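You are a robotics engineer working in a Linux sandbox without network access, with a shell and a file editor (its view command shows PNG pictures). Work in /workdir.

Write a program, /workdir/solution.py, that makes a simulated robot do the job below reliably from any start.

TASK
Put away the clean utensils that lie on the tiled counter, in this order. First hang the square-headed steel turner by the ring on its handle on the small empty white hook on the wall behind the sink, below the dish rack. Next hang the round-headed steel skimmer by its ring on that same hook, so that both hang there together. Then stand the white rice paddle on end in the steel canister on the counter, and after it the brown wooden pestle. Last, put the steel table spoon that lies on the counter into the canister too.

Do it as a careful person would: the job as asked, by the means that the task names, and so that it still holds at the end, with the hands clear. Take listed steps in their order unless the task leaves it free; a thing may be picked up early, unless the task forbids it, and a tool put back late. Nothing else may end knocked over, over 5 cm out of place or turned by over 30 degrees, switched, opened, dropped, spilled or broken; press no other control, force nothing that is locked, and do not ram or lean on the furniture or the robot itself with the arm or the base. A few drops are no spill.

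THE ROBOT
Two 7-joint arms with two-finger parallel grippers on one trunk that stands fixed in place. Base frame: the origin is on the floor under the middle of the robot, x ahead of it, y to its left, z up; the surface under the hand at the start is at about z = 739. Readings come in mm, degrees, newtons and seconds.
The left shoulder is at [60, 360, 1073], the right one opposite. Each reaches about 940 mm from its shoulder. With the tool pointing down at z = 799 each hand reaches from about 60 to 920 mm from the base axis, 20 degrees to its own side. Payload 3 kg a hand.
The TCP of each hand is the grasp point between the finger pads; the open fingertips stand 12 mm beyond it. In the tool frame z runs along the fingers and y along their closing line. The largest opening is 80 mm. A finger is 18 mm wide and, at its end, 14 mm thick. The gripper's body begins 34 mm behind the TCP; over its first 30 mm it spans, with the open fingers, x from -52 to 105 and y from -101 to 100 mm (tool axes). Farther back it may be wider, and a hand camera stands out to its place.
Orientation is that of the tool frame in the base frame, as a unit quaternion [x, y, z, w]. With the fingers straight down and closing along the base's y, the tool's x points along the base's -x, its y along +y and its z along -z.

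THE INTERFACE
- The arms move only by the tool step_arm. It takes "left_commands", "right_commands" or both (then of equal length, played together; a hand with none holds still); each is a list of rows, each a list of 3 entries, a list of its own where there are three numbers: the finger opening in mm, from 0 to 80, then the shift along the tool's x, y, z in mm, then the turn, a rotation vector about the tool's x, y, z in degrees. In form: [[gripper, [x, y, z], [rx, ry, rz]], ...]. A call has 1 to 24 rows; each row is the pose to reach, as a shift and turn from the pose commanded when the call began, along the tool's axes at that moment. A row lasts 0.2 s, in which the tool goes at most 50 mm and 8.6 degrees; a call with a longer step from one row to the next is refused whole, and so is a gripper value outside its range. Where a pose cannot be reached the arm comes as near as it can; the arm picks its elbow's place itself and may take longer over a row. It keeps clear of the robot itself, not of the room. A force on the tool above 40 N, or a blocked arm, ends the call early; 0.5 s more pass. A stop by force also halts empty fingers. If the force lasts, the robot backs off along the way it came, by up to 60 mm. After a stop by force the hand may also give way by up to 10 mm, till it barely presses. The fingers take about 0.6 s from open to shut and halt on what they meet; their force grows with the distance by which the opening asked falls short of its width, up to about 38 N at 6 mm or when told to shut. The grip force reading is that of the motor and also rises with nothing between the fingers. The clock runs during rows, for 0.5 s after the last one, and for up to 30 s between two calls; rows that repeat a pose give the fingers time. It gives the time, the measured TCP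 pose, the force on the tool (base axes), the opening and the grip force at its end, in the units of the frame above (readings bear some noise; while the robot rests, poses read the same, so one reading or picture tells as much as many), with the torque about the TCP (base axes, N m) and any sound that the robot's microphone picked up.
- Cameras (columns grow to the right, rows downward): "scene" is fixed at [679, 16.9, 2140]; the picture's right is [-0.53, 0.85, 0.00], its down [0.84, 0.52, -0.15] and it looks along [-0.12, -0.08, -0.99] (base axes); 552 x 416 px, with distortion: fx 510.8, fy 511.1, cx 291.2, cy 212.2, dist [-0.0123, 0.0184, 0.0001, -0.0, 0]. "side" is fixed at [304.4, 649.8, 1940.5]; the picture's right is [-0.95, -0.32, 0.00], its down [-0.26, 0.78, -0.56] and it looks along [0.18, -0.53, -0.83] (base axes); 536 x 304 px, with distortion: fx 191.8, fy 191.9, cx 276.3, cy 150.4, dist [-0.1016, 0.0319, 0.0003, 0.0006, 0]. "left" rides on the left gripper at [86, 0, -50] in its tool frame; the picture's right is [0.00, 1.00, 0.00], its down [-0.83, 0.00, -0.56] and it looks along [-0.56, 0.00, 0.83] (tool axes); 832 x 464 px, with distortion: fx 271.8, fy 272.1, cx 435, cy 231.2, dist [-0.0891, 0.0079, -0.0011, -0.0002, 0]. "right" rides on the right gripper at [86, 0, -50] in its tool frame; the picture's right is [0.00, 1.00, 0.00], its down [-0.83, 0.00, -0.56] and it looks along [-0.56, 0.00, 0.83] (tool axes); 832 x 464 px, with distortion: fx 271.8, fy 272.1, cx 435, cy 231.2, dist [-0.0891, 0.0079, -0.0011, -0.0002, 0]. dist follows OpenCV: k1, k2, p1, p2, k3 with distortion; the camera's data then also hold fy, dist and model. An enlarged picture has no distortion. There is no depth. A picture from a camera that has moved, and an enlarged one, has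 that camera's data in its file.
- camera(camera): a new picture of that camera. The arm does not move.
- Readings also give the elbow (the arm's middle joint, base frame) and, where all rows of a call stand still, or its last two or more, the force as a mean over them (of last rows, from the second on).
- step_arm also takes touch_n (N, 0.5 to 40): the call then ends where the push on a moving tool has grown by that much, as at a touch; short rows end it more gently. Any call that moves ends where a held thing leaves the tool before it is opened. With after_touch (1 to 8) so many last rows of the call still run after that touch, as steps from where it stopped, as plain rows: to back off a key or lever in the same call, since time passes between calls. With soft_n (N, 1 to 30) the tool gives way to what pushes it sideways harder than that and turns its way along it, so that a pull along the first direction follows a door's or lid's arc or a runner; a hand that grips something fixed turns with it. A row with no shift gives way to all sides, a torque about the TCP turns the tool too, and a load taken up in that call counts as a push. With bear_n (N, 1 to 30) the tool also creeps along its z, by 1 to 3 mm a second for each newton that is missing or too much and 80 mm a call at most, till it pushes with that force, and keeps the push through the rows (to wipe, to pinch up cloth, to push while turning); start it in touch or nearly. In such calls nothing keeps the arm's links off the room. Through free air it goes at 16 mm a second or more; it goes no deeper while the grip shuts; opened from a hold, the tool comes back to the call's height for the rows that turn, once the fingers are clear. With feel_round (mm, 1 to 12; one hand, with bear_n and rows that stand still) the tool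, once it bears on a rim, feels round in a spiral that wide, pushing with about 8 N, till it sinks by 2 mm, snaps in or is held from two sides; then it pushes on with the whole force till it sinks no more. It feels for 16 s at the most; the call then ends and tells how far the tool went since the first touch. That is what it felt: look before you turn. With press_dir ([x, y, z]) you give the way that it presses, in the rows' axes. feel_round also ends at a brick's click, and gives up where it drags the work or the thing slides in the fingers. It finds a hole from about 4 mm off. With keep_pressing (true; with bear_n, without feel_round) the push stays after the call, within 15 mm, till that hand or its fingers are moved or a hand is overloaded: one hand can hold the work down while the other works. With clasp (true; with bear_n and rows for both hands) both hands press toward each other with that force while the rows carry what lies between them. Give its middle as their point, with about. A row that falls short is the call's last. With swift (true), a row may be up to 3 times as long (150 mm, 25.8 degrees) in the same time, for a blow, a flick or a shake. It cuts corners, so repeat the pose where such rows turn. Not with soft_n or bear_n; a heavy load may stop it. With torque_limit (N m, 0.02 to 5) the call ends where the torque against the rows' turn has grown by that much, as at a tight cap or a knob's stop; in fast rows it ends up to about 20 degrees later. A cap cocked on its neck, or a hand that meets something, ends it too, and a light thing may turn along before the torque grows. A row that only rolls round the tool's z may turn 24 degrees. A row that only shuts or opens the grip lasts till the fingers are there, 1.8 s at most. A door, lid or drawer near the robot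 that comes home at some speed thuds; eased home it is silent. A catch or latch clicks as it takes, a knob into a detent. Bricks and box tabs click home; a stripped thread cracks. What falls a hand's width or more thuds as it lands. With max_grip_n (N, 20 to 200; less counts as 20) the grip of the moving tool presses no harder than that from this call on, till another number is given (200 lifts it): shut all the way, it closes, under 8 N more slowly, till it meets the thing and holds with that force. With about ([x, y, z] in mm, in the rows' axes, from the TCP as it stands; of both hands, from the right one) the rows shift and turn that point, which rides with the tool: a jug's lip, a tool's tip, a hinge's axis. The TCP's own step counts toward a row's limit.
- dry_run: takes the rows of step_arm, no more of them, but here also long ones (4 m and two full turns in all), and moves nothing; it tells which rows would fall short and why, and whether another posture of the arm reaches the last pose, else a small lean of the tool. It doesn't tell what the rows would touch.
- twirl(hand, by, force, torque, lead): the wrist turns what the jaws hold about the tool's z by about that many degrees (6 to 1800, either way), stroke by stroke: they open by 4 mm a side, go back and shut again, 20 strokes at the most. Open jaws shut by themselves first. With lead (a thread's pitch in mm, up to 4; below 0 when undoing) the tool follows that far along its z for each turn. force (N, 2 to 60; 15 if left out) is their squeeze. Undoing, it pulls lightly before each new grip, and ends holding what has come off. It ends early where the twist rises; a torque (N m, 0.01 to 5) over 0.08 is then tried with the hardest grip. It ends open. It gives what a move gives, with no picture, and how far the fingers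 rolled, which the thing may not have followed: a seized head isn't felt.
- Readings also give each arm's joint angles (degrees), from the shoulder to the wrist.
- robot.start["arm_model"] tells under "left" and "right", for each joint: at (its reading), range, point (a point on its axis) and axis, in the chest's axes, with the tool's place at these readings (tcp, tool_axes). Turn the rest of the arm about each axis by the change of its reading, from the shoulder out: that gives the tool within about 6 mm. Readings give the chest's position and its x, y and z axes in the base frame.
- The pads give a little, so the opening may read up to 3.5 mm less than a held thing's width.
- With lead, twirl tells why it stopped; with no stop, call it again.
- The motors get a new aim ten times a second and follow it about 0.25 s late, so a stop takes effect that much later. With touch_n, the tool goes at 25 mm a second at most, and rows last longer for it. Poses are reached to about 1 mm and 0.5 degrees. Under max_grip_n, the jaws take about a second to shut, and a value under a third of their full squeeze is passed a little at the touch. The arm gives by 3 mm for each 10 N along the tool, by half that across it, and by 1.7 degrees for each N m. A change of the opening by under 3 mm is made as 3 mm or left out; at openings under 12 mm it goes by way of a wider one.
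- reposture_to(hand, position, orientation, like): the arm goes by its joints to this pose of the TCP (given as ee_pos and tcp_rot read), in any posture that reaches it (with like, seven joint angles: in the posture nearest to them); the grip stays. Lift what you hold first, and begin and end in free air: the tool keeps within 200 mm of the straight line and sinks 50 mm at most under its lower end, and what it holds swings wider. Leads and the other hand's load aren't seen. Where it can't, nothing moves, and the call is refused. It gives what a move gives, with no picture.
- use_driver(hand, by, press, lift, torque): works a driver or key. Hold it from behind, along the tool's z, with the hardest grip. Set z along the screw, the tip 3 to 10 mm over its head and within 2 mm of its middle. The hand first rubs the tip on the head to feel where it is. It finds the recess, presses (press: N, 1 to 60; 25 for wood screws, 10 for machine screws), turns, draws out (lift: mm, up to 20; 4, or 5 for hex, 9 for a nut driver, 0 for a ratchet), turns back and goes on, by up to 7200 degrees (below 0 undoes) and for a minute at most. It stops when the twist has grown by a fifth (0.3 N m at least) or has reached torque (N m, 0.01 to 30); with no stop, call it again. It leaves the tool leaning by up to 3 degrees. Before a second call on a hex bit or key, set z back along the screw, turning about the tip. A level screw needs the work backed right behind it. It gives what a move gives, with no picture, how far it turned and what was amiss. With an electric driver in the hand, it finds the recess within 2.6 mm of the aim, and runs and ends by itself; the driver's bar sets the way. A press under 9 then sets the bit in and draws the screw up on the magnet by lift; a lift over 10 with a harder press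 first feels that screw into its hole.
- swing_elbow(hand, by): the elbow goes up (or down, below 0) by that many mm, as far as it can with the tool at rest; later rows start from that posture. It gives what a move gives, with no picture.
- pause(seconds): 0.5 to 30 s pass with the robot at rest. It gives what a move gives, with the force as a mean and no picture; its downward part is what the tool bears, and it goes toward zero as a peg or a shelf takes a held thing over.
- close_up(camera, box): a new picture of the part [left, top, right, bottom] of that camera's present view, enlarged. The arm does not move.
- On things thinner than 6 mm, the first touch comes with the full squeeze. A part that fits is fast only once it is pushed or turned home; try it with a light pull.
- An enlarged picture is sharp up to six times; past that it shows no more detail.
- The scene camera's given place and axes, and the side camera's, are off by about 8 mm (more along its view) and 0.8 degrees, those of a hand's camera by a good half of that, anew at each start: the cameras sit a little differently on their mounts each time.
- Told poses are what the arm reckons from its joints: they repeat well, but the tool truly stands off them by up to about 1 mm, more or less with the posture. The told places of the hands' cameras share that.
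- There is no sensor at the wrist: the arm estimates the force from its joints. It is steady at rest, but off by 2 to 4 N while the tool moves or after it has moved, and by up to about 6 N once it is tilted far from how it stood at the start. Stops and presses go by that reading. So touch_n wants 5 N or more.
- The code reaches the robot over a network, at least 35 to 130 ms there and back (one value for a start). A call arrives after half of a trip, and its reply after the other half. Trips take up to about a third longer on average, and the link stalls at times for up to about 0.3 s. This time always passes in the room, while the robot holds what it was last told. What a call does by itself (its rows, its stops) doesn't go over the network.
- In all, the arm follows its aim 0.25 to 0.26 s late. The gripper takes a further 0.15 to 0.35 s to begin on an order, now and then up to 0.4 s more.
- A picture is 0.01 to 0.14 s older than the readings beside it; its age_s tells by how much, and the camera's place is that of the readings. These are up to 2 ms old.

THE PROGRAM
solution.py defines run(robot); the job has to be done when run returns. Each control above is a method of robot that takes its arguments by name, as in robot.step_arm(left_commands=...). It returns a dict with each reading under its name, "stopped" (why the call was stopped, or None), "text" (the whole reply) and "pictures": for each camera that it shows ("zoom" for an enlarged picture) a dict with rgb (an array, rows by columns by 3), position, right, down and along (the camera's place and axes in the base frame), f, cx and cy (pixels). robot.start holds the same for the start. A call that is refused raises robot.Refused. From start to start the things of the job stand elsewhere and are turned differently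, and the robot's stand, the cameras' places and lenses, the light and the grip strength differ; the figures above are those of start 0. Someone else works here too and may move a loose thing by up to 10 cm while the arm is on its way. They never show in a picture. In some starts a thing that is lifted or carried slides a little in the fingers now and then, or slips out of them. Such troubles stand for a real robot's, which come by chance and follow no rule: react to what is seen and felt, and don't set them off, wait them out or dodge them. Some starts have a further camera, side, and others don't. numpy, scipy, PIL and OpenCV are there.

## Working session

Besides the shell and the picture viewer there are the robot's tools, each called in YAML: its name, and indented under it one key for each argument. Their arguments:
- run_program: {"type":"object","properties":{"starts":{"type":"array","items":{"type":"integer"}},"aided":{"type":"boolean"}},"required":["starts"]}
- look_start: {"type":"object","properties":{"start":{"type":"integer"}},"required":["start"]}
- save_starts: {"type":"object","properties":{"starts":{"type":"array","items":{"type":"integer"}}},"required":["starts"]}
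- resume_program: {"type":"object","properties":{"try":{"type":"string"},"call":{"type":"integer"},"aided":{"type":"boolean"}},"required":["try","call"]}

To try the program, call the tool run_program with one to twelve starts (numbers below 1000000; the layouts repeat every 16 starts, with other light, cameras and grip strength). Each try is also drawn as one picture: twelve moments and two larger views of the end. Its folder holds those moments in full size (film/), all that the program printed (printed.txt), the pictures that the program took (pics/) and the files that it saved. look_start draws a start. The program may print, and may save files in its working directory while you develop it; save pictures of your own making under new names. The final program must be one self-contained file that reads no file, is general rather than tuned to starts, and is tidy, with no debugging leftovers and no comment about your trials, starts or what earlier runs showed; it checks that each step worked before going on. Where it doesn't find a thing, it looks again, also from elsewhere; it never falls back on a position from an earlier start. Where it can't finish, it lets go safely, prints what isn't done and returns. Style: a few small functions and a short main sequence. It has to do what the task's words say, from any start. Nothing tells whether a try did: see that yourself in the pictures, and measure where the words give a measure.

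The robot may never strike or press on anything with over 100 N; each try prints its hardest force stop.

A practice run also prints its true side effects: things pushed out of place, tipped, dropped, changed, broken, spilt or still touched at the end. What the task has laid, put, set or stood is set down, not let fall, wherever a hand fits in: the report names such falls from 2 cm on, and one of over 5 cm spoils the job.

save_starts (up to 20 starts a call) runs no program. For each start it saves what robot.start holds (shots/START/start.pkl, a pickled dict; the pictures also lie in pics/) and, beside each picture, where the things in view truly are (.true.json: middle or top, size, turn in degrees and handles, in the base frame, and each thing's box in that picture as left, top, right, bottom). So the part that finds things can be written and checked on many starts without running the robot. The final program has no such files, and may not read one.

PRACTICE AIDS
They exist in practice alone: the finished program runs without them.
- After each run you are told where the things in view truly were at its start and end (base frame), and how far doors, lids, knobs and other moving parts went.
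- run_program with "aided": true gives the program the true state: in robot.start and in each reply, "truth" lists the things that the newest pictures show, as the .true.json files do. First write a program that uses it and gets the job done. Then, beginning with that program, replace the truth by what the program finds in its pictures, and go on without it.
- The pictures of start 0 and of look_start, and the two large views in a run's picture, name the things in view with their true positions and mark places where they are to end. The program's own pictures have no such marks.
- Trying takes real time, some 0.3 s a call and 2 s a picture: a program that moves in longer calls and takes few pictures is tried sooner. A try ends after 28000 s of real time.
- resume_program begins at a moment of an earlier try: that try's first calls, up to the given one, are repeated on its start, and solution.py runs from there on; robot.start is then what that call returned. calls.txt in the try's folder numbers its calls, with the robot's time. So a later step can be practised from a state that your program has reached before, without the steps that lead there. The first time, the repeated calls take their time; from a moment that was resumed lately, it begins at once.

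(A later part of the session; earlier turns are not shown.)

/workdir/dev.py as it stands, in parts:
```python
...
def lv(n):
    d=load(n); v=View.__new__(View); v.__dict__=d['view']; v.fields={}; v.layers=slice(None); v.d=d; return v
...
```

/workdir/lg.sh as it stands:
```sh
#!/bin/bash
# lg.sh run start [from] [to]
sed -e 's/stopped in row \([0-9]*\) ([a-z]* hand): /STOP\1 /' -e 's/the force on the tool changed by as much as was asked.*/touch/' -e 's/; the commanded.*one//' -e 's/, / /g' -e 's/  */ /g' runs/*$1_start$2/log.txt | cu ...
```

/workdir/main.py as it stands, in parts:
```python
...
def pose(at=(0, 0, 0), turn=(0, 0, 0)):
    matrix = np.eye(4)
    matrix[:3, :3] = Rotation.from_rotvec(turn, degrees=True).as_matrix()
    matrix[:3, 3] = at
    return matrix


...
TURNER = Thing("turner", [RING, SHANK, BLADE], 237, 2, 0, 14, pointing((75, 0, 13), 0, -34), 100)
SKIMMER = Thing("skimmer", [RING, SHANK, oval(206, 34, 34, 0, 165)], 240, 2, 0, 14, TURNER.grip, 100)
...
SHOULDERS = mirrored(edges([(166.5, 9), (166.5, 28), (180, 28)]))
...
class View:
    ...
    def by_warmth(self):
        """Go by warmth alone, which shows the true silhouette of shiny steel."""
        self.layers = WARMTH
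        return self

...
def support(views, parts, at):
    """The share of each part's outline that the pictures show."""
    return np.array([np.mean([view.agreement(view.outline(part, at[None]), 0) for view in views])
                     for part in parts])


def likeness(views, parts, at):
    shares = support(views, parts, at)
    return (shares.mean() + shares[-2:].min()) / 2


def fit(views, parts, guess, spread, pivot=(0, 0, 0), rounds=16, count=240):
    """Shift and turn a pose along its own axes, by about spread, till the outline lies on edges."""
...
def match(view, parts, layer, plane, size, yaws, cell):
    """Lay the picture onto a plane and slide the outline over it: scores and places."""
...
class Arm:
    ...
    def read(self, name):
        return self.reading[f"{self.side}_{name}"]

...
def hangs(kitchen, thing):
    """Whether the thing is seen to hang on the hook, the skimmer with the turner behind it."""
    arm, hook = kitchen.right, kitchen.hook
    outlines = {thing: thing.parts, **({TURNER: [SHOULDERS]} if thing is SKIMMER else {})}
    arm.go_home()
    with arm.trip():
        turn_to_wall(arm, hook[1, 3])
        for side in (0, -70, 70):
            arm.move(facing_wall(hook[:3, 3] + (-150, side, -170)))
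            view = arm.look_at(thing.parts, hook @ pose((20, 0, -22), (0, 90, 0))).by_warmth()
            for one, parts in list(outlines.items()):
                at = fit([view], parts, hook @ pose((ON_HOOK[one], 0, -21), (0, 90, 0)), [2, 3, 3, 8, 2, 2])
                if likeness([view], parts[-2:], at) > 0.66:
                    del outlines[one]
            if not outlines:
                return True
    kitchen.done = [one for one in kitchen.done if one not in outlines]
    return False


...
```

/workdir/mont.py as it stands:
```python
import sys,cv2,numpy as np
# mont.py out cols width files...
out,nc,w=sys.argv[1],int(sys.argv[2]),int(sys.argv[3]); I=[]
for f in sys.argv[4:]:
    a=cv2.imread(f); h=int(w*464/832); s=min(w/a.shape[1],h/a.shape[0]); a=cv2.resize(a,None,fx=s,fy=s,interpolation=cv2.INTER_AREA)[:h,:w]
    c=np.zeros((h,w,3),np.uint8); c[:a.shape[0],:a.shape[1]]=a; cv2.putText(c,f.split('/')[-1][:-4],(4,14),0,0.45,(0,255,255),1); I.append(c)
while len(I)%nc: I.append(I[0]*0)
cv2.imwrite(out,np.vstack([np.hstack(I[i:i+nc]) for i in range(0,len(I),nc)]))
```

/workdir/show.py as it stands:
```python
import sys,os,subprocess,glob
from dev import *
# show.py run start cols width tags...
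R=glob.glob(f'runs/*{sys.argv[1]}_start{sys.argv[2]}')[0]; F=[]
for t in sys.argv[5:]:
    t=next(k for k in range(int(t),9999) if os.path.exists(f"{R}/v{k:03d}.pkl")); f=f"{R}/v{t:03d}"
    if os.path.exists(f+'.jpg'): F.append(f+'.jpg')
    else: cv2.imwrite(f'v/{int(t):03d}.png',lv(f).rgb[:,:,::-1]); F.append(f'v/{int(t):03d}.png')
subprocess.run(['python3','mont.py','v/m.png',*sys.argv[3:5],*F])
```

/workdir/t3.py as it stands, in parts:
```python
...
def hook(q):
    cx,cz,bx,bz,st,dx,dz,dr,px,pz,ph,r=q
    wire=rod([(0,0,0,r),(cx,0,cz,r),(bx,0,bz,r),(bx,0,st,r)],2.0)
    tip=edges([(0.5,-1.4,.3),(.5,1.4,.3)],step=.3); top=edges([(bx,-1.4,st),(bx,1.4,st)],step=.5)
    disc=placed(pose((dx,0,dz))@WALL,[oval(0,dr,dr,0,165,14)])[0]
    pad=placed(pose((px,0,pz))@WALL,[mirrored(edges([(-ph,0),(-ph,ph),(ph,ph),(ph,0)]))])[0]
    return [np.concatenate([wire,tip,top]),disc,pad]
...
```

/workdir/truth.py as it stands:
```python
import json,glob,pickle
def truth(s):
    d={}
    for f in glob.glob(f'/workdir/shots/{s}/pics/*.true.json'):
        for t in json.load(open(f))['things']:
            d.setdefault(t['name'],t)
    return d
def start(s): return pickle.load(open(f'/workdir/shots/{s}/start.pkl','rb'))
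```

run_program:
  starts: [62,57,61,49,50,58]
  aided: true

```text
start 62: the program ran to its end; ended at 679 s after 375 calls; force stops 0; side effects: none; picture: runs/020_start62/film.png
truly, at the start (base frame, mm): steel turner middle [461.0, -30.0, 741.0], turned -90.0 degrees; white hook top [771.0, -454.0, 1175.0], turned -90.0 degrees; steel skimmer middle [463.0, 100.0, 741.0], turned -90.0 degrees; rice paddle middle [377.0, 220.0, 744.0], turned 5.0 degrees; rack pot top [591.0, 265.0, 743.0], turned -47.0 degrees; pestle middle [543.0, 412.0, 759.0], turned -90.0 degrees; table spoon middle [449.0, 519.0, 741.0], turned 167.0 degrees; steel canister middle [591.0, 265.0, 802.0], turned -47.0 degrees; rice bowl middle [660.0, -185.0, 1379.0], turned -90.0 degrees; rice bowl middle [660.0, -249.0, 1379.0], turned -90.0 degrees; rice bowl middle [660.0, -313.0, 1379.0], turned -90.0 degrees; steel dipper middle [752.0, 212.0, 1262.0], turned 0.0 degrees; rice bowl middle [660.0, -377.0, 1379.0], turned -90.0 degrees; hand towel middle [762.0, 119.0, 1187.0], its own corners [[739.0, 165.0, 1139.0], [756.0, 54.0, 1051.0], [766.0, 122.0, 1367.0], [782.0, 164.0, 1130.0]], 19% lying open; tea cup middle [700.0, -173.0, 1603.0], turned -90.0 degrees; towel loop middle [766.0, 122.0, 1381.0], turned -90.0 degrees
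truly, at the end (base frame, mm): steel turner middle [779.0, -455.0, 1057.0], turned 98.0 degrees; steel skimmer middle [769.0, -454.0, 1054.0], turned 99.0 degrees; rice paddle middle [619.0, 227.0, 833.0], turned 130.0 degrees; rack pot top [591.0, 265.0, 743.0], turned -47.0 degrees; pestle middle [611.0, 262.0, 829.0], turned -18.0 degrees; table spoon middle [544.0, 261.0, 821.0], turned 32.0 degrees; steel canister middle [591.0, 265.0, 802.0], turned -47.0 degrees; kitchen tap spout middle [686.0, -260.0, 976.0], turned to 0.0 degrees (shut -45.0, open 25.0); bag of garlic middle [689.0, 672.0, 1160.0], turned -90.0 degrees; hand towel middle [766.0, 485.0, 1158.0], its own corners [[751.0, 549.0, 1059.0], [764.0, 417.0, 1107.0], [775.0, 428.0, 1069.0], [785.0, 545.0, 1107.0]], 17% lying open; small cup middle [620.0, -443.0, 1353.0], turned 110.0 degrees; plastic colander middle [667.0, 570.0, 774.0], turned -90.0 degrees; rice bowl middle [660.0, -313.0, 1379.0], turned -90.0 degrees; rice bowl middle [660.0, -249.0, 1379.0], turned -90.0 degrees; steel dipper middle [752.0, 212.0, 1262.0], turned 0.0 degrees; rice bowl middle [660.0, -377.0, 1379.0], turned -90.0 degrees
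truly, parts that move: kitchen tap spout turns from -45 (shut) to 25 (open) degrees: 0 at the start, 0 to 0 on the way, 0 at the end; kitchen tap lever turns from 0 (shut) to 50 (open) degrees: 0 at the start, 0 to 0 on the way, 0 at the end
Trying again: the rice paddle is not in the hand
All five utensils are put away.

start 57: the program ran to its end; ended at 603 s after 317 calls; force stops 0; side effects: none; picture: runs/020_start57/film.png
truly, at the start (base frame, mm): steel turner middle [611.0, -80.0, 741.0], turned -90.0 degrees; white hook top [921.0, -504.0, 1175.0], turned -90.0 degrees; steel skimmer middle [613.0, 50.0, 741.0], turned -90.0 degrees; rice paddle middle [515.0, 195.0, 744.0], turned -43.0 degrees; rack pot top [707.0, 220.0, 743.0], turned -35.0 degrees; pestle middle [693.0, 363.0, 759.0], turned -90.0 degrees; table spoon middle [566.0, 590.0, 741.0], turned 111.0 degrees; steel canister middle [707.0, 220.0, 802.0], turned -35.0 degrees; rice bowl middle [810.0, -235.0, 1379.0], turned -90.0 degrees; rice bowl middle [810.0, -299.0, 1379.0], turned -90.0 degrees; rice bowl middle [810.0, -363.0, 1379.0], turned -90.0 degrees; steel dipper middle [902.0, 162.0, 1262.0], turned 0.0 degrees; towel loop middle [916.0, 435.0, 1375.0], turned -90.0 degrees; rice bowl middle [810.0, -427.0, 1379.0], turned -90.0 degrees; hand towel middle [916.0, 435.0, 1158.0], its own corners [[901.0, 500.0, 1059.0], [914.0, 368.0, 1107.0], [925.0, 378.0, 1069.0], [935.0, 496.0, 1107.0]], 17% lying open
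truly, at the end (base frame, mm): steel turner middle [929.0, -505.0, 1057.0], turned 98.0 degrees; white hook top [921.0, -504.0, 1175.0], turned -90.0 degrees; steel skimmer middle [919.0, -505.0, 1054.0], turned 100.0 degrees; rice paddle middle [735.0, 182.0, 833.0], turned 124.0 degrees; rack pot top [707.0, 220.0, 743.0], turned -35.0 degrees; pestle middle [729.0, 219.0, 829.0], turned -25.0 degrees; table spoon middle [661.0, 230.0, 822.0], turned -7.0 degrees; steel canister middle [707.0, 220.0, 802.0], turned -35.0 degrees; bag of garlic middle [839.0, 622.0, 1160.0], turned -90.0 degrees; hand towel middle [916.0, 435.0, 1158.0], its own corners [[901.0, 500.0, 1059.0], [914.0, 368.0, 1107.0], [925.0, 378.0, 1069.0], [935.0, 496.0, 1107.0]], 17% lying open; plastic colander middle [816.0, 520.0, 774.0], turned -90.0 degrees; steel dipper middle [902.0, 162.0, 1262.0], turned 0.0 degrees; towel loop middle [916.0, 435.0, 1375.0], turned -90.0 degrees
truly, parts that move: kitchen tap spout turns from -45 (shut) to 25 (open) degrees: 0 at the start, 0 to 0 on the way, 0 at the end; kitchen tap lever turns from 0 (shut) to 50 (open) degrees: 0 at the start, 0 to 0 on the way, 0 at the end; infrared hob dial turns from 0 (shut) to 180 (open) degrees: 0 at the start, 0 to 0 on the way, 0 at the end
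Trying again: the rice paddle is not in the hand
Trying again: the spoon is not in the hand
All five utensils are put away.

start 61: the program ran to its end; ended at 592 s after 304 calls; force stops 0; side effects: none; picture: runs/020_start61/film.png
truly, at the start (base frame, mm): steel turner middle [561.0, -30.0, 741.0], turned -90.0 degrees; white hook top [871.0, -454.0, 1175.0], turned -90.0 degrees; steel skimmer middle [563.0, 100.0, 741.0], turned -90.0 degrees; rice paddle middle [500.0, 210.0, 744.0], turned 153.0 degrees; rack pot top [727.0, 253.0, 743.0], turned 0.0 degrees; pestle middle [643.0, 413.0, 759.0], turned -90.0 degrees; table spoon middle [492.0, 376.0, 741.0], turned 93.0 degrees; steel canister middle [727.0, 253.0, 802.0], turned 0.0 degrees; steel dipper middle [852.0, 212.0, 1262.0], turned 0.0 degrees; rice bowl middle [760.0, -185.0, 1379.0], turned -90.0 degrees; rice bowl middle [760.0, -249.0, 1379.0], turned -90.0 degrees; hand towel middle [866.0, 485.0, 1158.0], its own corners [[851.0, 550.0, 1059.0], [864.0, 418.0, 1107.0], [875.0, 428.0, 1069.0], [885.0, 546.0, 1107.0]], 17% lying open; rice bowl middle [760.0, -313.0, 1379.0], turned -90.0 degrees; hand towel middle [862.0, 119.0, 1187.0], its own corners [[839.0, 165.0, 1139.0], [856.0, 54.0, 1051.0], [866.0, 122.0, 1367.0], [882.0, 164.0, 1130.0]], 19% lying open; towel loop middle [866.0, 122.0, 1381.0], turned -90.0 degrees; rice bowl middle [760.0, -377.0, 1379.0], turned -90.0 degrees
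truly, at the end (base frame, mm): steel turner middle [882.0, -454.0, 1057.0], turned 97.0 degrees; white hook top [871.0, -454.0, 1175.0], turned -90.0 degrees; steel skimmer middle [869.0, -454.0, 1054.0], turned 99.0 degrees; rice paddle middle [755.0, 214.0, 834.0], turned 132.0 degrees; rack pot top [727.0, 253.0, 743.0], turned 0.0 degrees; pestle middle [748.0, 249.0, 829.0], turned -25.0 degrees; table spoon middle [720.0, 228.0, 807.0], turned 136.0 degrees; steel canister middle [727.0, 253.0, 802.0], turned 0.0 degrees; hand towel middle [866.0, 485.0, 1158.0], its own corners [[851.0, 550.0, 1059.0], [864.0, 418.0, 1107.0], [875.0, 428.0, 1069.0], [885.0, 546.0, 1107.0]], 17% lying open; bag of garlic middle [789.0, 672.0, 1160.0], turned -90.0 degrees; plastic colander middle [766.0, 570.0, 774.0], turned -90.0 degrees; steel dipper middle [852.0, 212.0, 1262.0], turned 0.0 degrees; kitchen tap spout middle [786.0, -260.0, 976.0], turned to 0.0 degrees (shut -45.0, open 25.0); small cup middle [720.0, -442.0, 1353.0], turned 110.0 degrees
truly, parts that move: kitchen tap spout turns from -45 (shut) to 25 (open) degrees: 0 at the start, 0 to 0 on the way, 0 at the end; kitchen tap lever turns from 0 (shut) to 50 (open) degrees: 0 at the start, 0 to 0 on the way, 0 at the end; infrared hob dial turns from 0 (shut) to 180 (open) degrees: 0 at the start, 0 to 0 on the way, 0 at the end
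All five utensils are put away.

start 49: the program ran to its end; ended at 800 s after 471 calls; force stops 0; side effects: none; picture: runs/020_start49/film.png
truly, at the start (base frame, mm): steel turner middle [611.0, -80.0, 741.0], turned -90.0 degrees; white hook top [921.0, -504.0, 1175.0], turned -90.0 degrees; steel skimmer middle [613.0, 50.0, 741.0], turned -90.0 degrees; rice paddle middle [515.0, 222.0, 744.0], turned -177.0 degrees; rack pot top [715.0, 213.0, 743.0], turned 31.0 degrees; pestle middle [693.0, 363.0, 759.0], turned -90.0 degrees; table spoon middle [536.0, 511.0, 741.0], turned 100.0 degrees; steel canister middle [715.0, 213.0, 802.0], turned 31.0 degrees; rice bowl middle [810.0, -235.0, 1379.0], turned -90.0 degrees; rice bowl middle [810.0, -299.0, 1379.0], turned -90.0 degrees; rice bowl middle [810.0, -363.0, 1379.0], turned -90.0 degrees; rice bowl middle [810.0, -427.0, 1379.0], turned -90.0 degrees; small cup middle [770.0, -492.0, 1353.0], turned 110.0 degrees; steel dipper middle [902.0, 162.0, 1262.0], turned 0.0 degrees; rice bowl middle [815.0, -315.0, 1606.0], turned -90.0 degrees; tea cup middle [850.0, -223.0, 1603.0], turned -90.0 degrees
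truly, at the end (base frame, mm): steel turner middle [929.0, -504.0, 1057.0], turned 97.0 degrees; white hook top [921.0, -504.0, 1175.0], turned -90.0 degrees; steel skimmer middle [920.0, -504.0, 1054.0], turned 100.0 degrees; rice paddle middle [741.0, 176.0, 832.0], turned 133.0 degrees; rack pot top [715.0, 213.0, 743.0], turned 31.0 degrees; pestle middle [736.0, 214.0, 829.0], turned -45.0 degrees; table spoon middle [707.0, 192.0, 805.0], turned 135.0 degrees; steel canister middle [715.0, 213.0, 802.0], turned 31.0 degrees; bag of garlic middle [839.0, 622.0, 1160.0], turned -90.0 degrees; hand towel middle [916.0, 435.0, 1158.0], its own corners [[901.0, 500.0, 1059.0], [914.0, 368.0, 1107.0], [925.0, 378.0, 1069.0], [935.0, 496.0, 1107.0]], 17% lying open; plastic colander middle [816.0, 520.0, 774.0], turned -90.0 degrees; steel dipper middle [902.0, 162.0, 1262.0], turned 0.0 degrees
truly, parts that move: kitchen tap spout turns from -45 (shut) to 25 (open) degrees: 0 at the start, 0 to 0 on the way, 0 at the end; kitchen tap lever turns from 0 (shut) to 50 (open) degrees: 0 at the start, 0 to 0 on the way, 0 at the end
Trying again: the skimmer is not seen in its place
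Trying again: the spoon is not in the hand
Trying again: the spoon is not in the hand
Trying again: the spoon is not in the hand
All five utensils are put away.

start 50: the program ran to its end; ended at 684 s after 365 calls; force stops 0; side effects: none; picture: runs/020_start50/film.png
truly, at the start (base frame, mm): steel turner middle [511.0, -80.0, 741.0], turned -90.0 degrees; white hook top [821.0, -504.0, 1175.0], turned -90.0 degrees; steel skimmer middle [513.0, 50.0, 741.0], turned -90.0 degrees; rice paddle middle [460.0, 191.0, 744.0], turned -85.0 degrees; rack pot top [626.0, 157.0, 743.0], turned -93.0 degrees; pestle middle [593.0, 362.0, 759.0], turned -90.0 degrees; table spoon middle [491.0, 529.0, 741.0], turned 54.0 degrees; steel canister middle [626.0, 157.0, 802.0], turned -93.0 degrees; rice bowl middle [710.0, -235.0, 1379.0], turned -90.0 degrees; rice bowl middle [710.0, -299.0, 1379.0], turned -90.0 degrees; rice bowl middle [710.0, -363.0, 1379.0], turned -90.0 degrees; steel dipper middle [802.0, 162.0, 1262.0], turned 0.0 degrees; rice bowl middle [710.0, -427.0, 1379.0], turned -90.0 degrees; hand towel middle [812.0, 69.0, 1187.0], its own corners [[789.0, 115.0, 1139.0], [806.0, 4.0, 1051.0], [816.0, 72.0, 1367.0], [832.0, 114.0, 1130.0]], 19% lying open; hand towel middle [816.0, 435.0, 1158.0], its own corners [[801.0, 499.0, 1059.0], [814.0, 367.0, 1107.0], [825.0, 378.0, 1069.0], [835.0, 495.0, 1107.0]], 17% lying open; towel loop middle [816.0, 72.0, 1381.0], turned -90.0 degrees
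truly, at the end (base frame, mm): steel turner middle [827.0, -505.0, 1057.0], turned 99.0 degrees; white hook top [821.0, -504.0, 1175.0], turned -90.0 degrees; steel skimmer middle [815.0, -504.0, 1053.0], turned 100.0 degrees; rice paddle middle [652.0, 115.0, 835.0], turned 140.0 degrees; pestle middle [647.0, 154.0, 829.0], turned -21.0 degrees; table spoon middle [585.0, 159.0, 823.0], turned -4.0 degrees; steel canister middle [626.0, 157.0, 802.0], turned -93.0 degrees; bag of garlic middle [739.0, 622.0, 1160.0], turned -90.0 degrees; hand towel middle [816.0, 435.0, 1158.0], its own corners [[801.0, 499.0, 1059.0], [814.0, 367.0, 1107.0], [825.0, 378.0, 1069.0], [835.0, 495.0, 1107.0]], 17% lying open; kitchen tap spout middle [736.0, -310.0, 976.0], turned to 0.0 degrees (shut -45.0, open 25.0); plastic colander middle [717.0, 520.0, 774.0], turned -90.0 degrees; steel dipper middle [802.0, 162.0, 1262.0], turned 0.0 degrees; rice bowl middle [710.0, -299.0, 1379.0], turned -90.0 degrees; rice bowl middle [710.0, -235.0, 1379.0], turned -90.0 degrees; small cup middle [670.0, -493.0, 1353.0], turned 110.0 degrees; rice bowl middle [710.0, -363.0, 1379.0], turned -90.0 degrees
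truly, parts that move: kitchen tap spout turns from -45 (shut) to 25 (open) degrees: 0 at the start, 0 to 0 on the way, 0 at the end; kitchen tap lever turns from 0 (shut) to 50 (open) degrees: 0 at the start, 0 to 0 on the way, 0 at the end
Trying again: the skimmer is not in the hand
Trying again: the spoon is not in the hand
Trying again: the spoon is not in the hand
All five utensils are put away.

start 58: the program ran to its end; ended at 700 s after 383 calls; force stops 0; side effects: none; picture: runs/020_start58/film.png
truly, at the start (base frame, mm): steel turner middle [561.0, -30.0, 741.0], turned -90.0 degrees; white hook top [871.0, -454.0, 1175.0], turned -90.0 degrees; steel skimmer middle [563.0, 100.0, 741.0], turned -90.0 degrees; rice paddle middle [451.0, 376.0, 744.0], turned 94.0 degrees; rack pot top [574.0, 214.0, 743.0], turned 18.0 degrees; pestle middle [643.0, 413.0, 759.0], turned -90.0 degrees; table spoon middle [492.0, 574.0, 741.0], turned 35.0 degrees; steel canister middle [574.0, 214.0, 802.0], turned 18.0 degrees; rice bowl middle [760.0, -185.0, 1379.0], turned -90.0 degrees; steel dipper middle [852.0, 212.0, 1262.0], turned 0.0 degrees; rice bowl middle [760.0, -249.0, 1379.0], turned -90.0 degrees; rice bowl middle [760.0, -313.0, 1379.0], turned -90.0 degrees; hand towel middle [866.0, 485.0, 1158.0], its own corners [[851.0, 550.0, 1059.0], [864.0, 418.0, 1107.0], [875.0, 428.0, 1069.0], [885.0, 546.0, 1107.0]], 17% lying open; hand towel middle [862.0, 119.0, 1187.0], its own corners [[839.0, 165.0, 1139.0], [856.0, 54.0, 1051.0], [866.0, 122.0, 1367.0], [882.0, 164.0, 1130.0]], 19% lying open; towel loop middle [866.0, 122.0, 1381.0], turned -90.0 degrees; rice bowl middle [760.0, -377.0, 1379.0], turned -90.0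 degrees
truly, at the end (base frame, mm): steel turner middle [881.0, -454.0, 1057.0], turned 96.0 degrees; white hook top [871.0, -454.0, 1175.0], turned -90.0 degrees; steel skimmer middle [870.0, -454.0, 1054.0], turned 100.0 degrees; rice paddle middle [604.0, 178.0, 833.0], turned 127.0 degrees; rack pot top [574.0, 214.0, 743.0], turned 18.0 degrees; pestle middle [596.0, 220.0, 829.0], turned -40.0 degrees; table spoon middle [568.0, 196.0, 804.0], turned 134.0 degrees; steel canister middle [574.0, 214.0, 802.0], turned 18.0 degrees; bag of garlic middle [789.0, 672.0, 1160.0], turned -90.0 degrees; hand towel middle [866.0, 485.0, 1158.0], its own corners [[851.0, 550.0, 1059.0], [864.0, 418.0, 1107.0], [875.0, 428.0, 1069.0], [885.0, 546.0, 1107.0]], 17% lying open; plastic colander middle [766.0, 570.0, 774.0], turned -90.0 degrees; steel dipper middle [852.0, 212.0, 1262.0], turned 0.0 degrees; kitchen tap spout middle [786.0, -260.0, 976.0], turned to 0.0 degrees (shut -45.0, open 25.0); small cup middle [720.0, -442.0, 1353.0], turned 110.0 degrees
truly, parts that move: kitchen tap spout turns from -45 (shut) to 25 (open) degrees: 0 at the start, 0 to 0 on the way, 0 at the end; kitchen tap lever turns from 0 (shut) to 50 (open) degrees: 0 at the start, 0 to 0 on the way, 0 at the end
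Trying again: the rice paddle is not in the hand
All five utensils are put away.
```

```bash
cd /workdir && cat > t18.py <<'E'
import re,glob,sys
R=re.compile(r' *(\S+) #(\d+) ([lr]) (\S+) \((\S+) (\S+) (\S+) \| y(\S+)\) p(\S+) .* gap (\S+)(.*)')
for r in sys.argv[1:]:
  for d in sorted(glob.glob(f'runs/{r}_*')):
    out=[]; cur=None; th=''
    for l in open(d+'/log.txt'):
        if m:=re.search(r'like \S*take (\w+)',l): th=m[1]
        if not (m:=R.match(l)): continue
        if m[4].endswith('take>grip'): cur=[th[:3]+('^' if abs(float(m[9]))<10 else ''),float(m[1]),'z%.1f'%(float(m[7])-739)]; out.append(cur)
        elif cur and len(cur)==3 and ('left the tool' in m[11] or float(m[10])<2): cur.append('SLIP %.0fs h%.0f'%(float(m[1])-cur[1],float(m[7])-739))
    print(d[5:],' | '.join(' '.join([c[0]]+c[2:]) for c in out))
E
python3 t18.py 016 017 019 020; grep -h "like hangs" runs/020_start49/log.txt | cut -c1-170; for d in runs/017* runs/019* runs/020*; do grep -h "like hangs" $d/log.txt | sed 's/.*hangs \([a-z]\)[a-z]* .*\] \([0-9.]*\) TRUE.*/\1\2/' | tr '\n' ' '; echo -n "| "; done
```

```text
016_start32 tur z15.3 | ski z15.4 | pad^ z13.2 | pad z15.3 | pes z24.2 | spo z15.6
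016_start33 tur z15.5 | ski z15.8 | pad^ z13.5 | pad z15.1 | pes z23.7 | spo z15.3
016_start35 tur z15.0 | ski z15.5 | pad^ z12.9 | pad z15.0 | pes z24.8 | spo z14.9
016_start41 tur z15.0 | ski z15.0 | pad z15.3
016_start43 tur z15.7 | ski z15.6 | pad z15.3
016_start46 tur z15.1 SLIP 8s h161 | tur z15.0 | tur z15.0 | tur z15.1 | tur z15.4 | ski z15.1 | ski z15.0
017_start36 tur z15.3 | tur z15.1 | ski z15.0 | pad z15.9 | pes z23.9 | spo z15.2
017_start37 tur z15.6 | ski z15.7 | pad^ z14.2 | pad z15.3 | pes z25.2 | spo z15.3
017_start38 tur z15.2 | ski z15.1 | pad z15.6 | pes z24.7 | spo z15.6
017_start39 tur z15.4 | ski z15.4 | pad z15.1 | pes z24.7 | spo z15.4
017_start40 tur z15.3 SLIP 4s h27 | tur z15.1 | ski z15.1 | pad z15.2 | pes z23.8 | spo z15.5
017_start47 tur z14.8 | ski z15.0 | pad^ z13.2 | pad z15.1 SLIP 5s h46 | pad z15.4 | pes z25.2 | spo z15.6
019_start52 tur z15.3 SLIP 4s h27 | tur z15.0 | ski z15.4 | pad z16.1 | pes z24.3 | spo z15.5 SLIP 13s h312 | spo^ z14.6 SLIP 12s h276 | spo^ z13.1 | spo z15.4 SLIP 8s h122 | spo z15.5
019_start56 tur z15.1 | ski z15.0 | pad z14.9 | pes z24.2 | spo z15.5
019_start57 tur z15.3 | ski z15.3 | pad z15.2 SLIP 9s h209 | pad z15.2 SLIP 4s h32 | pad z15.1 | pes z25.4
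019_start59 tur z15.3 | ski z15.3 | pad z14.9 | pes z24.7 | spo^ z13.0 | spo z15.1 SLIP 8s h167 | spo z15.3
019_start61 tur z15.3 | ski z15.4 | pad^ z13.9 | pad z15.3 SLIP 6s h56 | pad z15.5 | pes z23.8 | spo z15.3
019_start62 tur z15.7 | ski z16.0
020_start49 tur z15.0 | ski z15.0 | pad^ z12.6 | pad z15.3 | pes^ z23.6 | pes z24.3 | spo z15.3 SLIP 7s h129 | spo z15.5 SLIP 4s h37 | spo z15.3 SLIP 8s h178 | spo z15.2
020_start50 tur z15.4 | ski^ z12.9 SLIP 8s h161 | ski z15.3 | pad z15.6 | pes z25.6 | spo z15.2 SLIP 13s h321 | spo^ z14.1 | spo z15.4 SLIP 5s h40 | spo z15.3
020_start57 tur z15.3 | ski z15.5 | pad z15.2 SLIP 4s h40 | pad z15.2 | pes z24.8 | spo^ z12.7 SLIP 10s h321 | spo z15.7
020_start58 tur z15.3 | ski^ z13.4 | ski z15.0 | pad^ z12.4 | pad z14.9 | pad^ z12.9 | pad z15.0 | pes z23.8 | spo z15.5
020_start61 tur z15.5 | ski z15.3 | pad^ z13.1 | pad z15.4 | pes z23.7 | spo z15.5
020_start62 tur z15.7 | ski z15.9 | pad^ z12.8 | pad^ z13.0 | pad z15.2 | pes^ z23.8 | pes z24.4 | spo^ z13.1 | spo z15.1
 160.5    like hangs turner v078 (931.6 -505.0 1167.8 | -5.0 89.8 4.9) [0.92 0.87] 0.88 TRUE [-2.3  1.5 -2.7] tilt 1/90 age 0
 280.9    like hangs skimmer v131 (920.0 -507.0 1166.2 | -2.9 89.0 4.2) [0.88 0.56] 0.64 TRUE [-2.4  1.5 -1.6] tilt 1/89 age 0
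 280.9    like hangs turner v131 (932.9 -500.3 1166.4 | -1.1 88.6 -1.2) [0.81] 0.81 TRUE [-3.8 -0.8 -6.6] tilt 1/88 age 0
 282.5    like hangs skimmer v134 (918.9 -508.6 1167.7 | -9.3 88.7 11.0) [0.66 0.55] 0.58 TRUE [-0.9  2.3  0.1] tilt 1/89 age 0
 284.4    like hangs skimmer v137 (926.5 -510.2 1169.4 | -9.5 92.6 13.5) [0.87 0.44] 0.55 TRUE [1.1 1.8 1. ] tilt 1/86 age 0
 343.4    like hangs skimmer v199 (920.2 -507.6 1166.2 | -5.1 89.2 6.4) [0.92 0.66] 0.72 TRUE [-2.3  2.1 -1.1] tilt 1/89 age 0
 343.4    like hangs turner v199 (931.5 -501.8 1167.2 | -4.4 88.5 2.4) [0.91] 0.91 TRUE [-3.   0.6 -5.4] tilt 1/88 age 0
t0.84 s0.85 t0.95 | t0.91 s0.84 t0.88 | t0.92 s0.83 t0.81 | t0.91 s0.81 t0.89 | t0.92 s0.73 t0.96 | t0.90 s0.78 t0.85 | t0.80 s0.86 t0.90 | t0.88 s0.85 t0.92 | t0.87 s0.77 t0.95 | t0.93 s0.89 t0.94 | t0.94 s0.76 t0.89 | t0.89 s0.82 t0.91 | t0.88 s0.64 t0.81 s0.58 s0.55 s0.72 t0.91 | t0.90 s0.84 t0.88 | t0.92 s0.82 t0.92 | t0.93 s0.79 t0.90 | t0.95 s0.76 t0.93 | t0.86 s0.76 t0.90 | 
```

```bash
cd /workdir && python3 show.py 020 49 3 430 78 131 134 137 199 && cat > t19.py <<'E'
import re
from dev import *
rows=[]
for d in sorted(glob.glob('runs/01[679]_*')+glob.glob('runs/020_*')):
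    txt=open(d+'/log.txt').read(); h=re.search(r'find_hook +v\d+ v\d+ \((\S+) (\S+) (\S+)',txt); hook=pose([float(x) for x in h.groups()]); seen=set()
    for m in re.finditer(r'like hangs (\w+) (v\d+)',txt):
        if m[2] in seen: continue
        seen.add(m[2]); out=[]
        for warm in (1,0):
            v=lv(f'{d}/{m[2]}')
            if warm: v.by_warmth()
            at=fit([v],SKIMMER.parts,hook@pose((15,0,-21),(0,90,0)),[2,3,3,8,2,2]); out+=[likeness([v],SKIMMER.parts[-2:],at),support([v],SKIMMER.parts,at)[-1]]
        rows.append((m[1]=='skimmer',*out))
R=np.array(rows)
for k in (0,1): print(k,len(R[R[:,0]==k]),'\n',np.sort(R[R[:,0]==k,1:],0).T)
E
python3 t19.py
```

```text
0 24 
 [[0.47 0.48 0.49 0.49 0.49 0.5  0.5  0.5  0.51 0.51 0.51 0.51 0.51 0.52 0.52 0.53 0.53 0.54 0.54 0.54 0.54 0.55 0.57 0.6 ]
 [0.31 0.33 0.34 0.34 0.35 0.35 0.35 0.36 0.36 0.36 0.37 0.37 0.37 0.37 0.38 0.39 0.39 0.4  0.4  0.41 0.41 0.42 0.44 0.49]
 [0.58 0.58 0.59 0.59 0.6  0.6  0.6  0.6  0.6  0.61 0.61 0.61 0.62 0.62 0.63 0.63 0.63 0.63 0.64 0.66 0.66 0.67 0.67 0.68]
 [0.46 0.46 0.47 0.47 0.47 0.48 0.48 0.48 0.48 0.48 0.49 0.5  0.5  0.51 0.52 0.52 0.52 0.53 0.54 0.57 0.57 0.58 0.58 0.59]]
1 26 
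 [[0.49 0.58 0.64 0.71 0.72 0.75 0.75 0.76 0.77 0.78 0.79 0.79 0.8  0.81 0.82 0.82 0.82 0.82 0.83 0.84 0.85 0.85 0.86 0.86 0.87 0.87]
 [0.37 0.55 0.56 0.63 0.66 0.69 0.7  0.7  0.72 0.74 0.76 0.76 0.76 0.77 0.78 0.79 0.79 0.79 0.8  0.82 0.82 0.84 0.85 0.87 0.9  0.91]
 [0.65 0.78 0.78 0.79 0.81 0.85 0.85 0.85 0.86 0.86 0.88 0.88 0.9  0.9  0.9  0.9  0.91 0.91 0.92 0.92 0.92 0.93 0.93 0.94 0.94 0.96]
 [0.56 0.71 0.74 0.74 0.77 0.82 0.82 0.83 0.83 0.84 0.85 0.85 0.88 0.88 0.88 0.88 0.89 0.89 0.91 0.91 0.92 0.92 0.92 0.93 0.95 0.96]]
```

View /workdir/v/m.png

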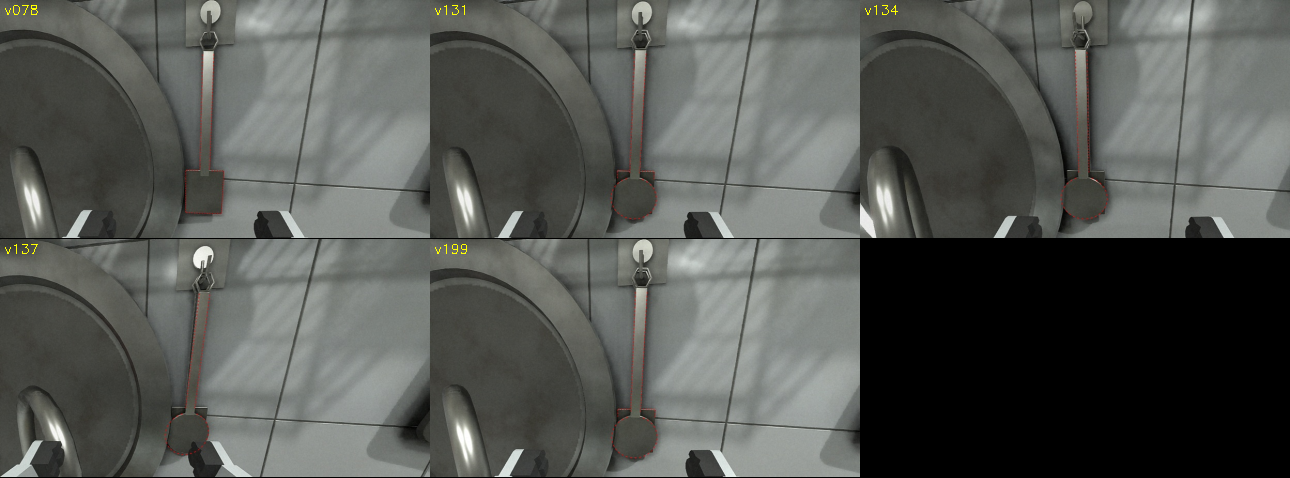

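```bash
cd /workdir && cat > t19.py <<'E'
import re
from dev import *
T=[];S=[];N=[]
for d in sorted(glob.glob('runs/01[679]_*')+glob.glob('runs/020_*')):
    txt=open(d+'/log.txt').read(); h=re.search(r'find_hook +v\d+ v\d+ \((\S+) (\S+) (\S+)',txt); hook=pose([float(x) for x in h.groups()]); seen=set()
    for m in re.finditer(r'like hangs (\w+) (v\d+)',txt):
        if m[2] in seen: continue
        seen.add(m[2]); v=lv(f'{d}/{m[2]}')
        parts=TURNER.parts if m[1]=='turner' else [SHOULDERS]
        at=fit([v],parts,hook@pose((25,0,-21),(0,90,0)),[2,3,3,8,2,2]); (T if m[1]=='turner' else S).append(likeness([v],parts[-2:],at))
        if m[1]=='turner':
            at=fit([v],parts,hook@pose((25,-90,-21),(0,90,0)),[2,3,3,8,2,2]); N.append(likeness([v],parts[-2:],at))
for x in(T,S,N): print(np.sort(x))
E
python3 t19.py; grep -h "like.*measure_hold" runs/019*/log.txt runs/020*/log.txt runs/017*/log.txt | sed 's/.*like \(\S*\)measure_hold \([a-z]*\) .*\] \([0-9.-]*\) TRUE.*/\2 \1 \3/' | sort -k1,2 -k3n | awk '{k=$1" "$2; if(c[k]++<7) s[k]=s[k]" "$3} END{for(k in s) print k,c[k],s[k]}' | sort;  grep -h "like \S*take " runs/019*/log.txt runs/020*/log.txt runs/017*/log.txt | sed 's/.*take \([a-z]*\) .*\] \([0-9.-]*\) TRUE.*/\1 \2/' | sort -k1,1 -k2n | awk '{k=$1; if(c[k]++<7) s[k]=s[k]" "$2} END{for(k in s) print k,c[k],s[k]}'; grep -ho "@@.*" runs/020_*/log.txt | sed 's/[-0-9.]\+/N/g' | cut -c1-160 | sort | uniq -c | sort -rn | head
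```

```text
[0.9  0.9  0.9  0.91 0.91 0.91 0.91 0.91 0.91 0.91 0.91 0.92 0.92 0.92 0.92 0.93 0.93 0.93 0.93 0.94 0.94 0.94 0.94 0.96]
[0.88 0.93 0.93 0.94 0.94 0.94 0.94 0.94 0.94 0.94 0.94 0.94 0.95 0.96 0.96 0.96 0.96 0.97 0.97 0.97 0.97 0.97 0.97 0.98 0.98 0.98]
[0.04 0.06 0.06 0.06 0.07 0.07 0.07 0.07 0.07 0.08 0.08 0.08 0.08 0.08 0.09 0.09 0.09 0.09 0.1  0.1  0.11 0.12 0.12 0.14]
paddle fetch>take> 22  0.62 0.68 0.69 0.74 0.75 0.76 0.76
paddle stand> 17  0.80 0.83 0.86 0.86 0.87 0.88 0.89
pestle fetch>take> 17  0.99 0.99 0.99 0.99 0.99 0.99 0.99
pestle stand> 17  0.99 0.99 0.99 0.99 0.99 0.99 0.99
skimmer fetch>take> 18  0.71 0.74 0.75 0.76 0.76 0.77 0.78
skimmer hang>thread> 19  0.80 0.81 0.86 0.87 0.88 0.89 0.89
spoon fetch>take> 24  0.77 0.78 0.78 0.78 0.80 0.80 0.82
spoon stand> 16  0.82 0.84 0.84 0.85 0.86 0.86 0.87
turner fetch>take> 21  0.78 0.80 0.81 0.82 0.82 0.83 0.83
turner hang>thread> 18  0.73 0.87 0.88 0.89 0.90 0.90 0.90
pestle 19  0.99 0.99 0.99 0.99 0.99 0.99 0.99
turner 21  0.79 0.81 0.81 0.81 0.82 0.82 0.83
skimmer 20  0.53 0.71 0.76 0.76 0.77 0.77 0.77
spoon 30  0.70 0.77 0.79 0.84 0.84 0.84 0.85
paddle 32  0.73 0.76 0.79 0.80 0.86 0.87 0.87
      3 @@ heard: thud
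      1 @@ heard: thud, thud
```

```bash
cd /workdir && python3 - <<'E'
s=open('main.py').read()
def rep(a,b,n=1):
    global s
    assert s.count(a)==n,(s.count(a),a)
    s=s.replace(a,b)
rep("(0, 90, 0))).by_warmth()","(0, 90, 0)))")
rep("parts[-2:], at) > 0.66:","parts[-2:], at) > 0.73:")
open('main.py','w').write(s)
E
grep "like.*measure_hold paddle.* 0\.6[0-9] TRUE\|like.*take skimmer.* 0\.53 " runs/0{17,19,20}*/log.txt | cut -c1-200
F=$(grep "like.*measure_hold paddle.* 0\.6[0-9] TRUE\|like.*take skimmer.* 0\.53 " runs/0{17,19,20}*/log.txt | sed 's/log.txt.* \(v[0-9]*\) .*/\1.jpg/'); python3 mont.py v/m.png 2 640 $F
```

```text
runs/017_start40/log.txt: 325.4    like fetch>take>measure_hold paddle v180 (349.7 261.2 747.1 | 0.2 0.1 -57.4) [0.75 0.66] 0.68 TRUE [ 0.2  0.  -2.7] tilt 0/0 age 0
runs/019_start52/log.txt: 343.2    like fetch>take>measure_hold paddle v179 (431.9 280.9 747.0 | -0.0 0.1 -162.7) [0.85 0.54] 0.62 TRUE [ 2.1 -0.9 -4. ] tilt 9/-0 age 0
runs/020_start49/log.txt: 439.3    like fetch>take>measure_hold paddle v262 (492.7 224.7 746.9 | -0.2 -0.5 -45.2) [0.68 0.7 ] 0.69 TRUE [ 2.6 -0.7 -3.7] tilt 0/-0 age 0
runs/020_start50/log.txt: 172.2    like fetch>take skimmer v094 (398.7 49.8 741.0 | 0.0 0.0 0.1) [0.39 0.95] 0.53 TRUE [-0.3  0.   0. ] tilt 90/-0 age 0
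```

View /workdir/v/m.png

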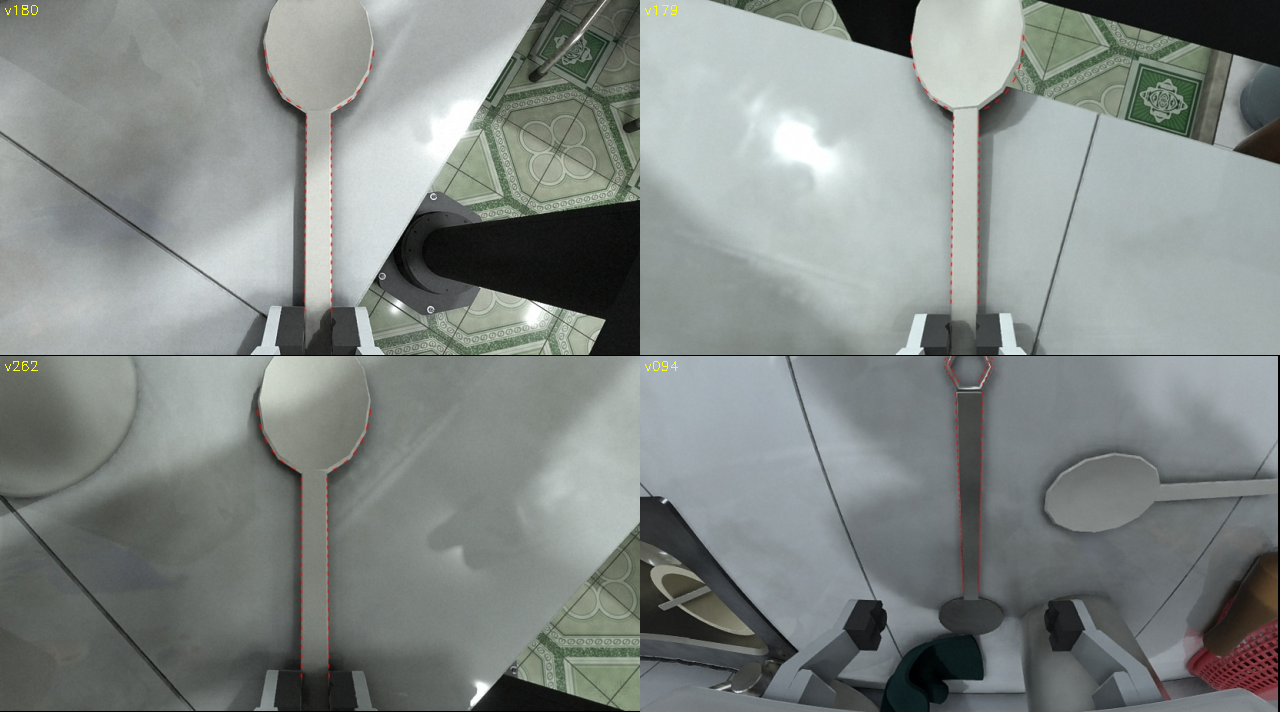

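```bash
cd /workdir && for s in 62 58; do echo == $s; ./lg.sh 020 $s | grep -B9 -A12 "not in the hand" | grep -v "dry\|hold change\|go_home\|look_for>\(move\|trip\)" | cut -c1-175; done
```

```text
== 62
 278.1 #144 l fetch>take>move (372.0 220.2 816.9 | y5.6) p0 [4 3 19 166 -5 11 33] F [-0.6 -0.4 1.8] gap 80.1 
 278.1 like fetch>take paddle v145 (283.0 210.8 747.0 | 0.0 0.0 5.6) [0.99 0.93] 0.94 TRUE [-0.6 0. -3. ] tilt 0/-0 age 0
 279.5 #146 l fetch>take>move (372.1 219.6 797.0 | y5.8) p0 [7 8 13 165 -15 8 41] F [-0.6 -0.9 0.8] gap 37.6 
 282.7 #147 l fetch>take>feel (372.7 219.4 758.3 | y5.8) p0 [18 18 1 162 -23 0 47] F [1.0 0.3 1.6] gap 37.6 
 285.2 #148 l take>bear>feel (372.7 219.6 751.7 | y5.8) p-0 [19 19 -1 161 -23 -1 48] F [-0.7 0.4 1.5] gap 37.6 
 286.0 #149 l take>bear>move (372.7 219.5 751.8 | y5.8) p0 [19 19 -1 161 -23 -1 48] F [-0.8 0.5 1.4] gap 37.6 
 287.1 #150 l fetch>take>grip (372.7 219.5 751.8 | y5.8) p0 [19 19 -1 161 -23 -1 48] F [-0.7 0.4 1.3] gap 0.0 
 288.2 #151 l check_hold>let_go>grip (372.7 219.5 751.8 | y5.8) p0 [19 19 -1 161 -23 -1 48] F [-0.5 0.6 1.5] gap 38.1 
 288.2 !! TROUBLE the rice paddle is not in the hand
 293.6 #152 l fetch>take>trip (372.9 219.6 791.2 | y5.3) p-0 [8 10 11 164 -17 7 42] F [0.4 0.9 0.7] gap 38.1 
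 297.1 #153 l fetch>take>trip (452.4 447.3 1060.2 | y-0.2) p-0 [-11 -25 -1 146 0 59 -12] F [-0.8 -0.9 1.0] gap 38.1 
 298.3 like survey>spot>is_utensil paddle v156 (276.4 204.6 747.0 | 0.0 0.0 8.6) [0.07 0.05] 0.05 TRUE [68.4 72.7 -3. ] tilt 0/-0 age 0
 298.3 like survey>spot>is_utensil paddle v157 (332.6 288.9 747.0 | 0.0 0.0 8.1) [0.94 0.92] 0.93 TRUE [ 0.1 -1.3 -3. ] tilt 0/-0 age 0
 298.3 like survey>spot>is_utensil pestle v158 (463.3 392.2 762.5 | -0.3 2.6 14.8) [0.99 0.99] 0.99 TRUE [-3.8 -1.3 0.2] tilt 92/3 age 0
 298.3 like survey>spot>is_utensil spoon v159 (528.4 502.0 740.5 | 4.7 -0.5 166.8) [0.9 0.89] 0.90 TRUE [ 1.1 1.4 -4. ] tilt 3/-3 age 0
 298.3 like survey>spot>is_mouth canister v155 (590.9 265.7 864.0 | 0.0 0.0 0.0) [0.94 0.82] 0.85 TRUE [ 0.1 -0.7 0.5] tilt 0/-0 age 0
 300.1 like look_for>spot>is_utensil paddle v162 (333.1 288.7 747.0 | 0.0 0.0 8.2) [0.95 0.92] 0.93 TRUE [-0.3 -1.2 -3. ] tilt 0/-0 age 0
== 58
 390.3 #207 l fetch>take>move (431.9 349.3 818.6 | y-134.5) p40 [3 7 4 158 -109 33 -23] F [-1.4 -2.5 -1.8] gap 80.0 
 390.3 like fetch>take paddle v208 (418.6 336.1 747.0 | 0.0 0.0 45.2) [0.96 0.83] 0.86 TRUE [ 1.4 0.7 -3. ] tilt 0/-0 age 0
 391.8 #209 l fetch>take>move (428.8 346.3 798.4 | y-134.8) p40 [3 11 5 157 -112 35 -18] F [-0.2 -1.7 -1.5] gap 37.6 
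 395.0 #210 l fetch>take>feel (429.0 346.6 760.4 | y-134.8) p40 [4 19 5 154 -118 38 -11] F [0.7 -1.3 -1.2] gap 37.6 
 398.0 #211 l take>bear>feel (428.2 346.4 754.1 | y-134.8) p40 [1 21 7 153 -118 39 -11] F [0.6 -1.1 -0.8] gap 37.6 STOP13 touch
 399.9 #212 l take>bear>feel (428.6 345.9 754.1 | y-134.9) p40 [1 21 7 153 -118 38 -11] F [0.1 -1.0 -1.0] gap 37.6 STOP6 touch
 400.6 #213 l take>bear>move (428.7 346.0 754.1 | y-134.9) p40 [1 21 7 153 -118 38 -11] F [0.1 -0.9 -1.0] gap 37.6 
 401.8 #214 l fetch>take>grip (428.7 346.0 753.9 | y-134.9) p40 [1 21 7 153 -118 38 -11] F [0.2 -0.8 -0.9] gap 0.0 
 402.9 #215 l check_hold>let_go>grip (428.6 346.0 753.9 | y-134.9) p40 [1 21 7 153 -118 38 -11] F [0.3 -0.9 -1.1] gap 38.1 
 402.9 !! TROUBLE the rice paddle is not in the hand
 408.3 #216 l fetch>take>trip (428.6 346.5 792.6 | y-134.8) p40 [1 12 7 156 -113 36 -17] F [-1.1 -2.5 -2.4] gap 38.1 
 413.6 #217 l fetch>take>trip (518.6 418.4 1005.6 | y-37.3) p11 [-3 -5 -2 134 -9 61 -37] F [-0.5 0.0 -0.4] gap 38.1 
 415.6 #218 l fetch>take>trip (551.4 445.8 1060.7 | y0.1) p-0 [-6 -8 -4 129 -1 58 -9] F [-0.3 0.7 0.2] gap 38.1 
 417.0 like survey>spot>is_utensil paddle v221 (409.9 342.6 747.0 | 0.0 0.0 40.1) [0.05 0.34] 0.12 TRUE [ 64.1 -31.7 -3. ] tilt 0/-0 age 0
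 417.0 like survey>spot>is_utensil paddle v222 (489.9 354.6 747.0 | 0.0 0.0 46.4) [0.98 0.93] 0.94 TRUE [-4.1 0.8 -3. ] tilt 0/-0 age 0
 417.0 like survey>spot>is_utensil pestle v223 (565.9 393.4 762.5 | -0.3 2.6 14.9) [0.99 0.99] 0.99 TRUE [-6.4 -0.8 0.1] tilt 92/3 age 0
 417.0 like survey>spot>is_utensil spoon v224 (429.6 529.8 740.5 | 1.0 -3.1 35.1) [0.91 0.9 ] 0.90 TRUE [-3.6 0.2 -3.8] tilt 3/-3 age 0
 417.0 like survey>spot>is_mouth canister v220 (576.3 217.1 864.0 | 0.0 0.0 0.0) [0.98 0.9 ] 0.92 TRUE [-2.3 -3.1 0.5] tilt 0/-0 age 0
 419.0 like look_for>spot>is_utensil paddle v227 (490.0 354.6 747.0 | 0.0 0.0 46.4) [0.99 0.94] 0.95 TRUE [-4.2 0.8 -3. ] tilt 0/-0 age 0
```

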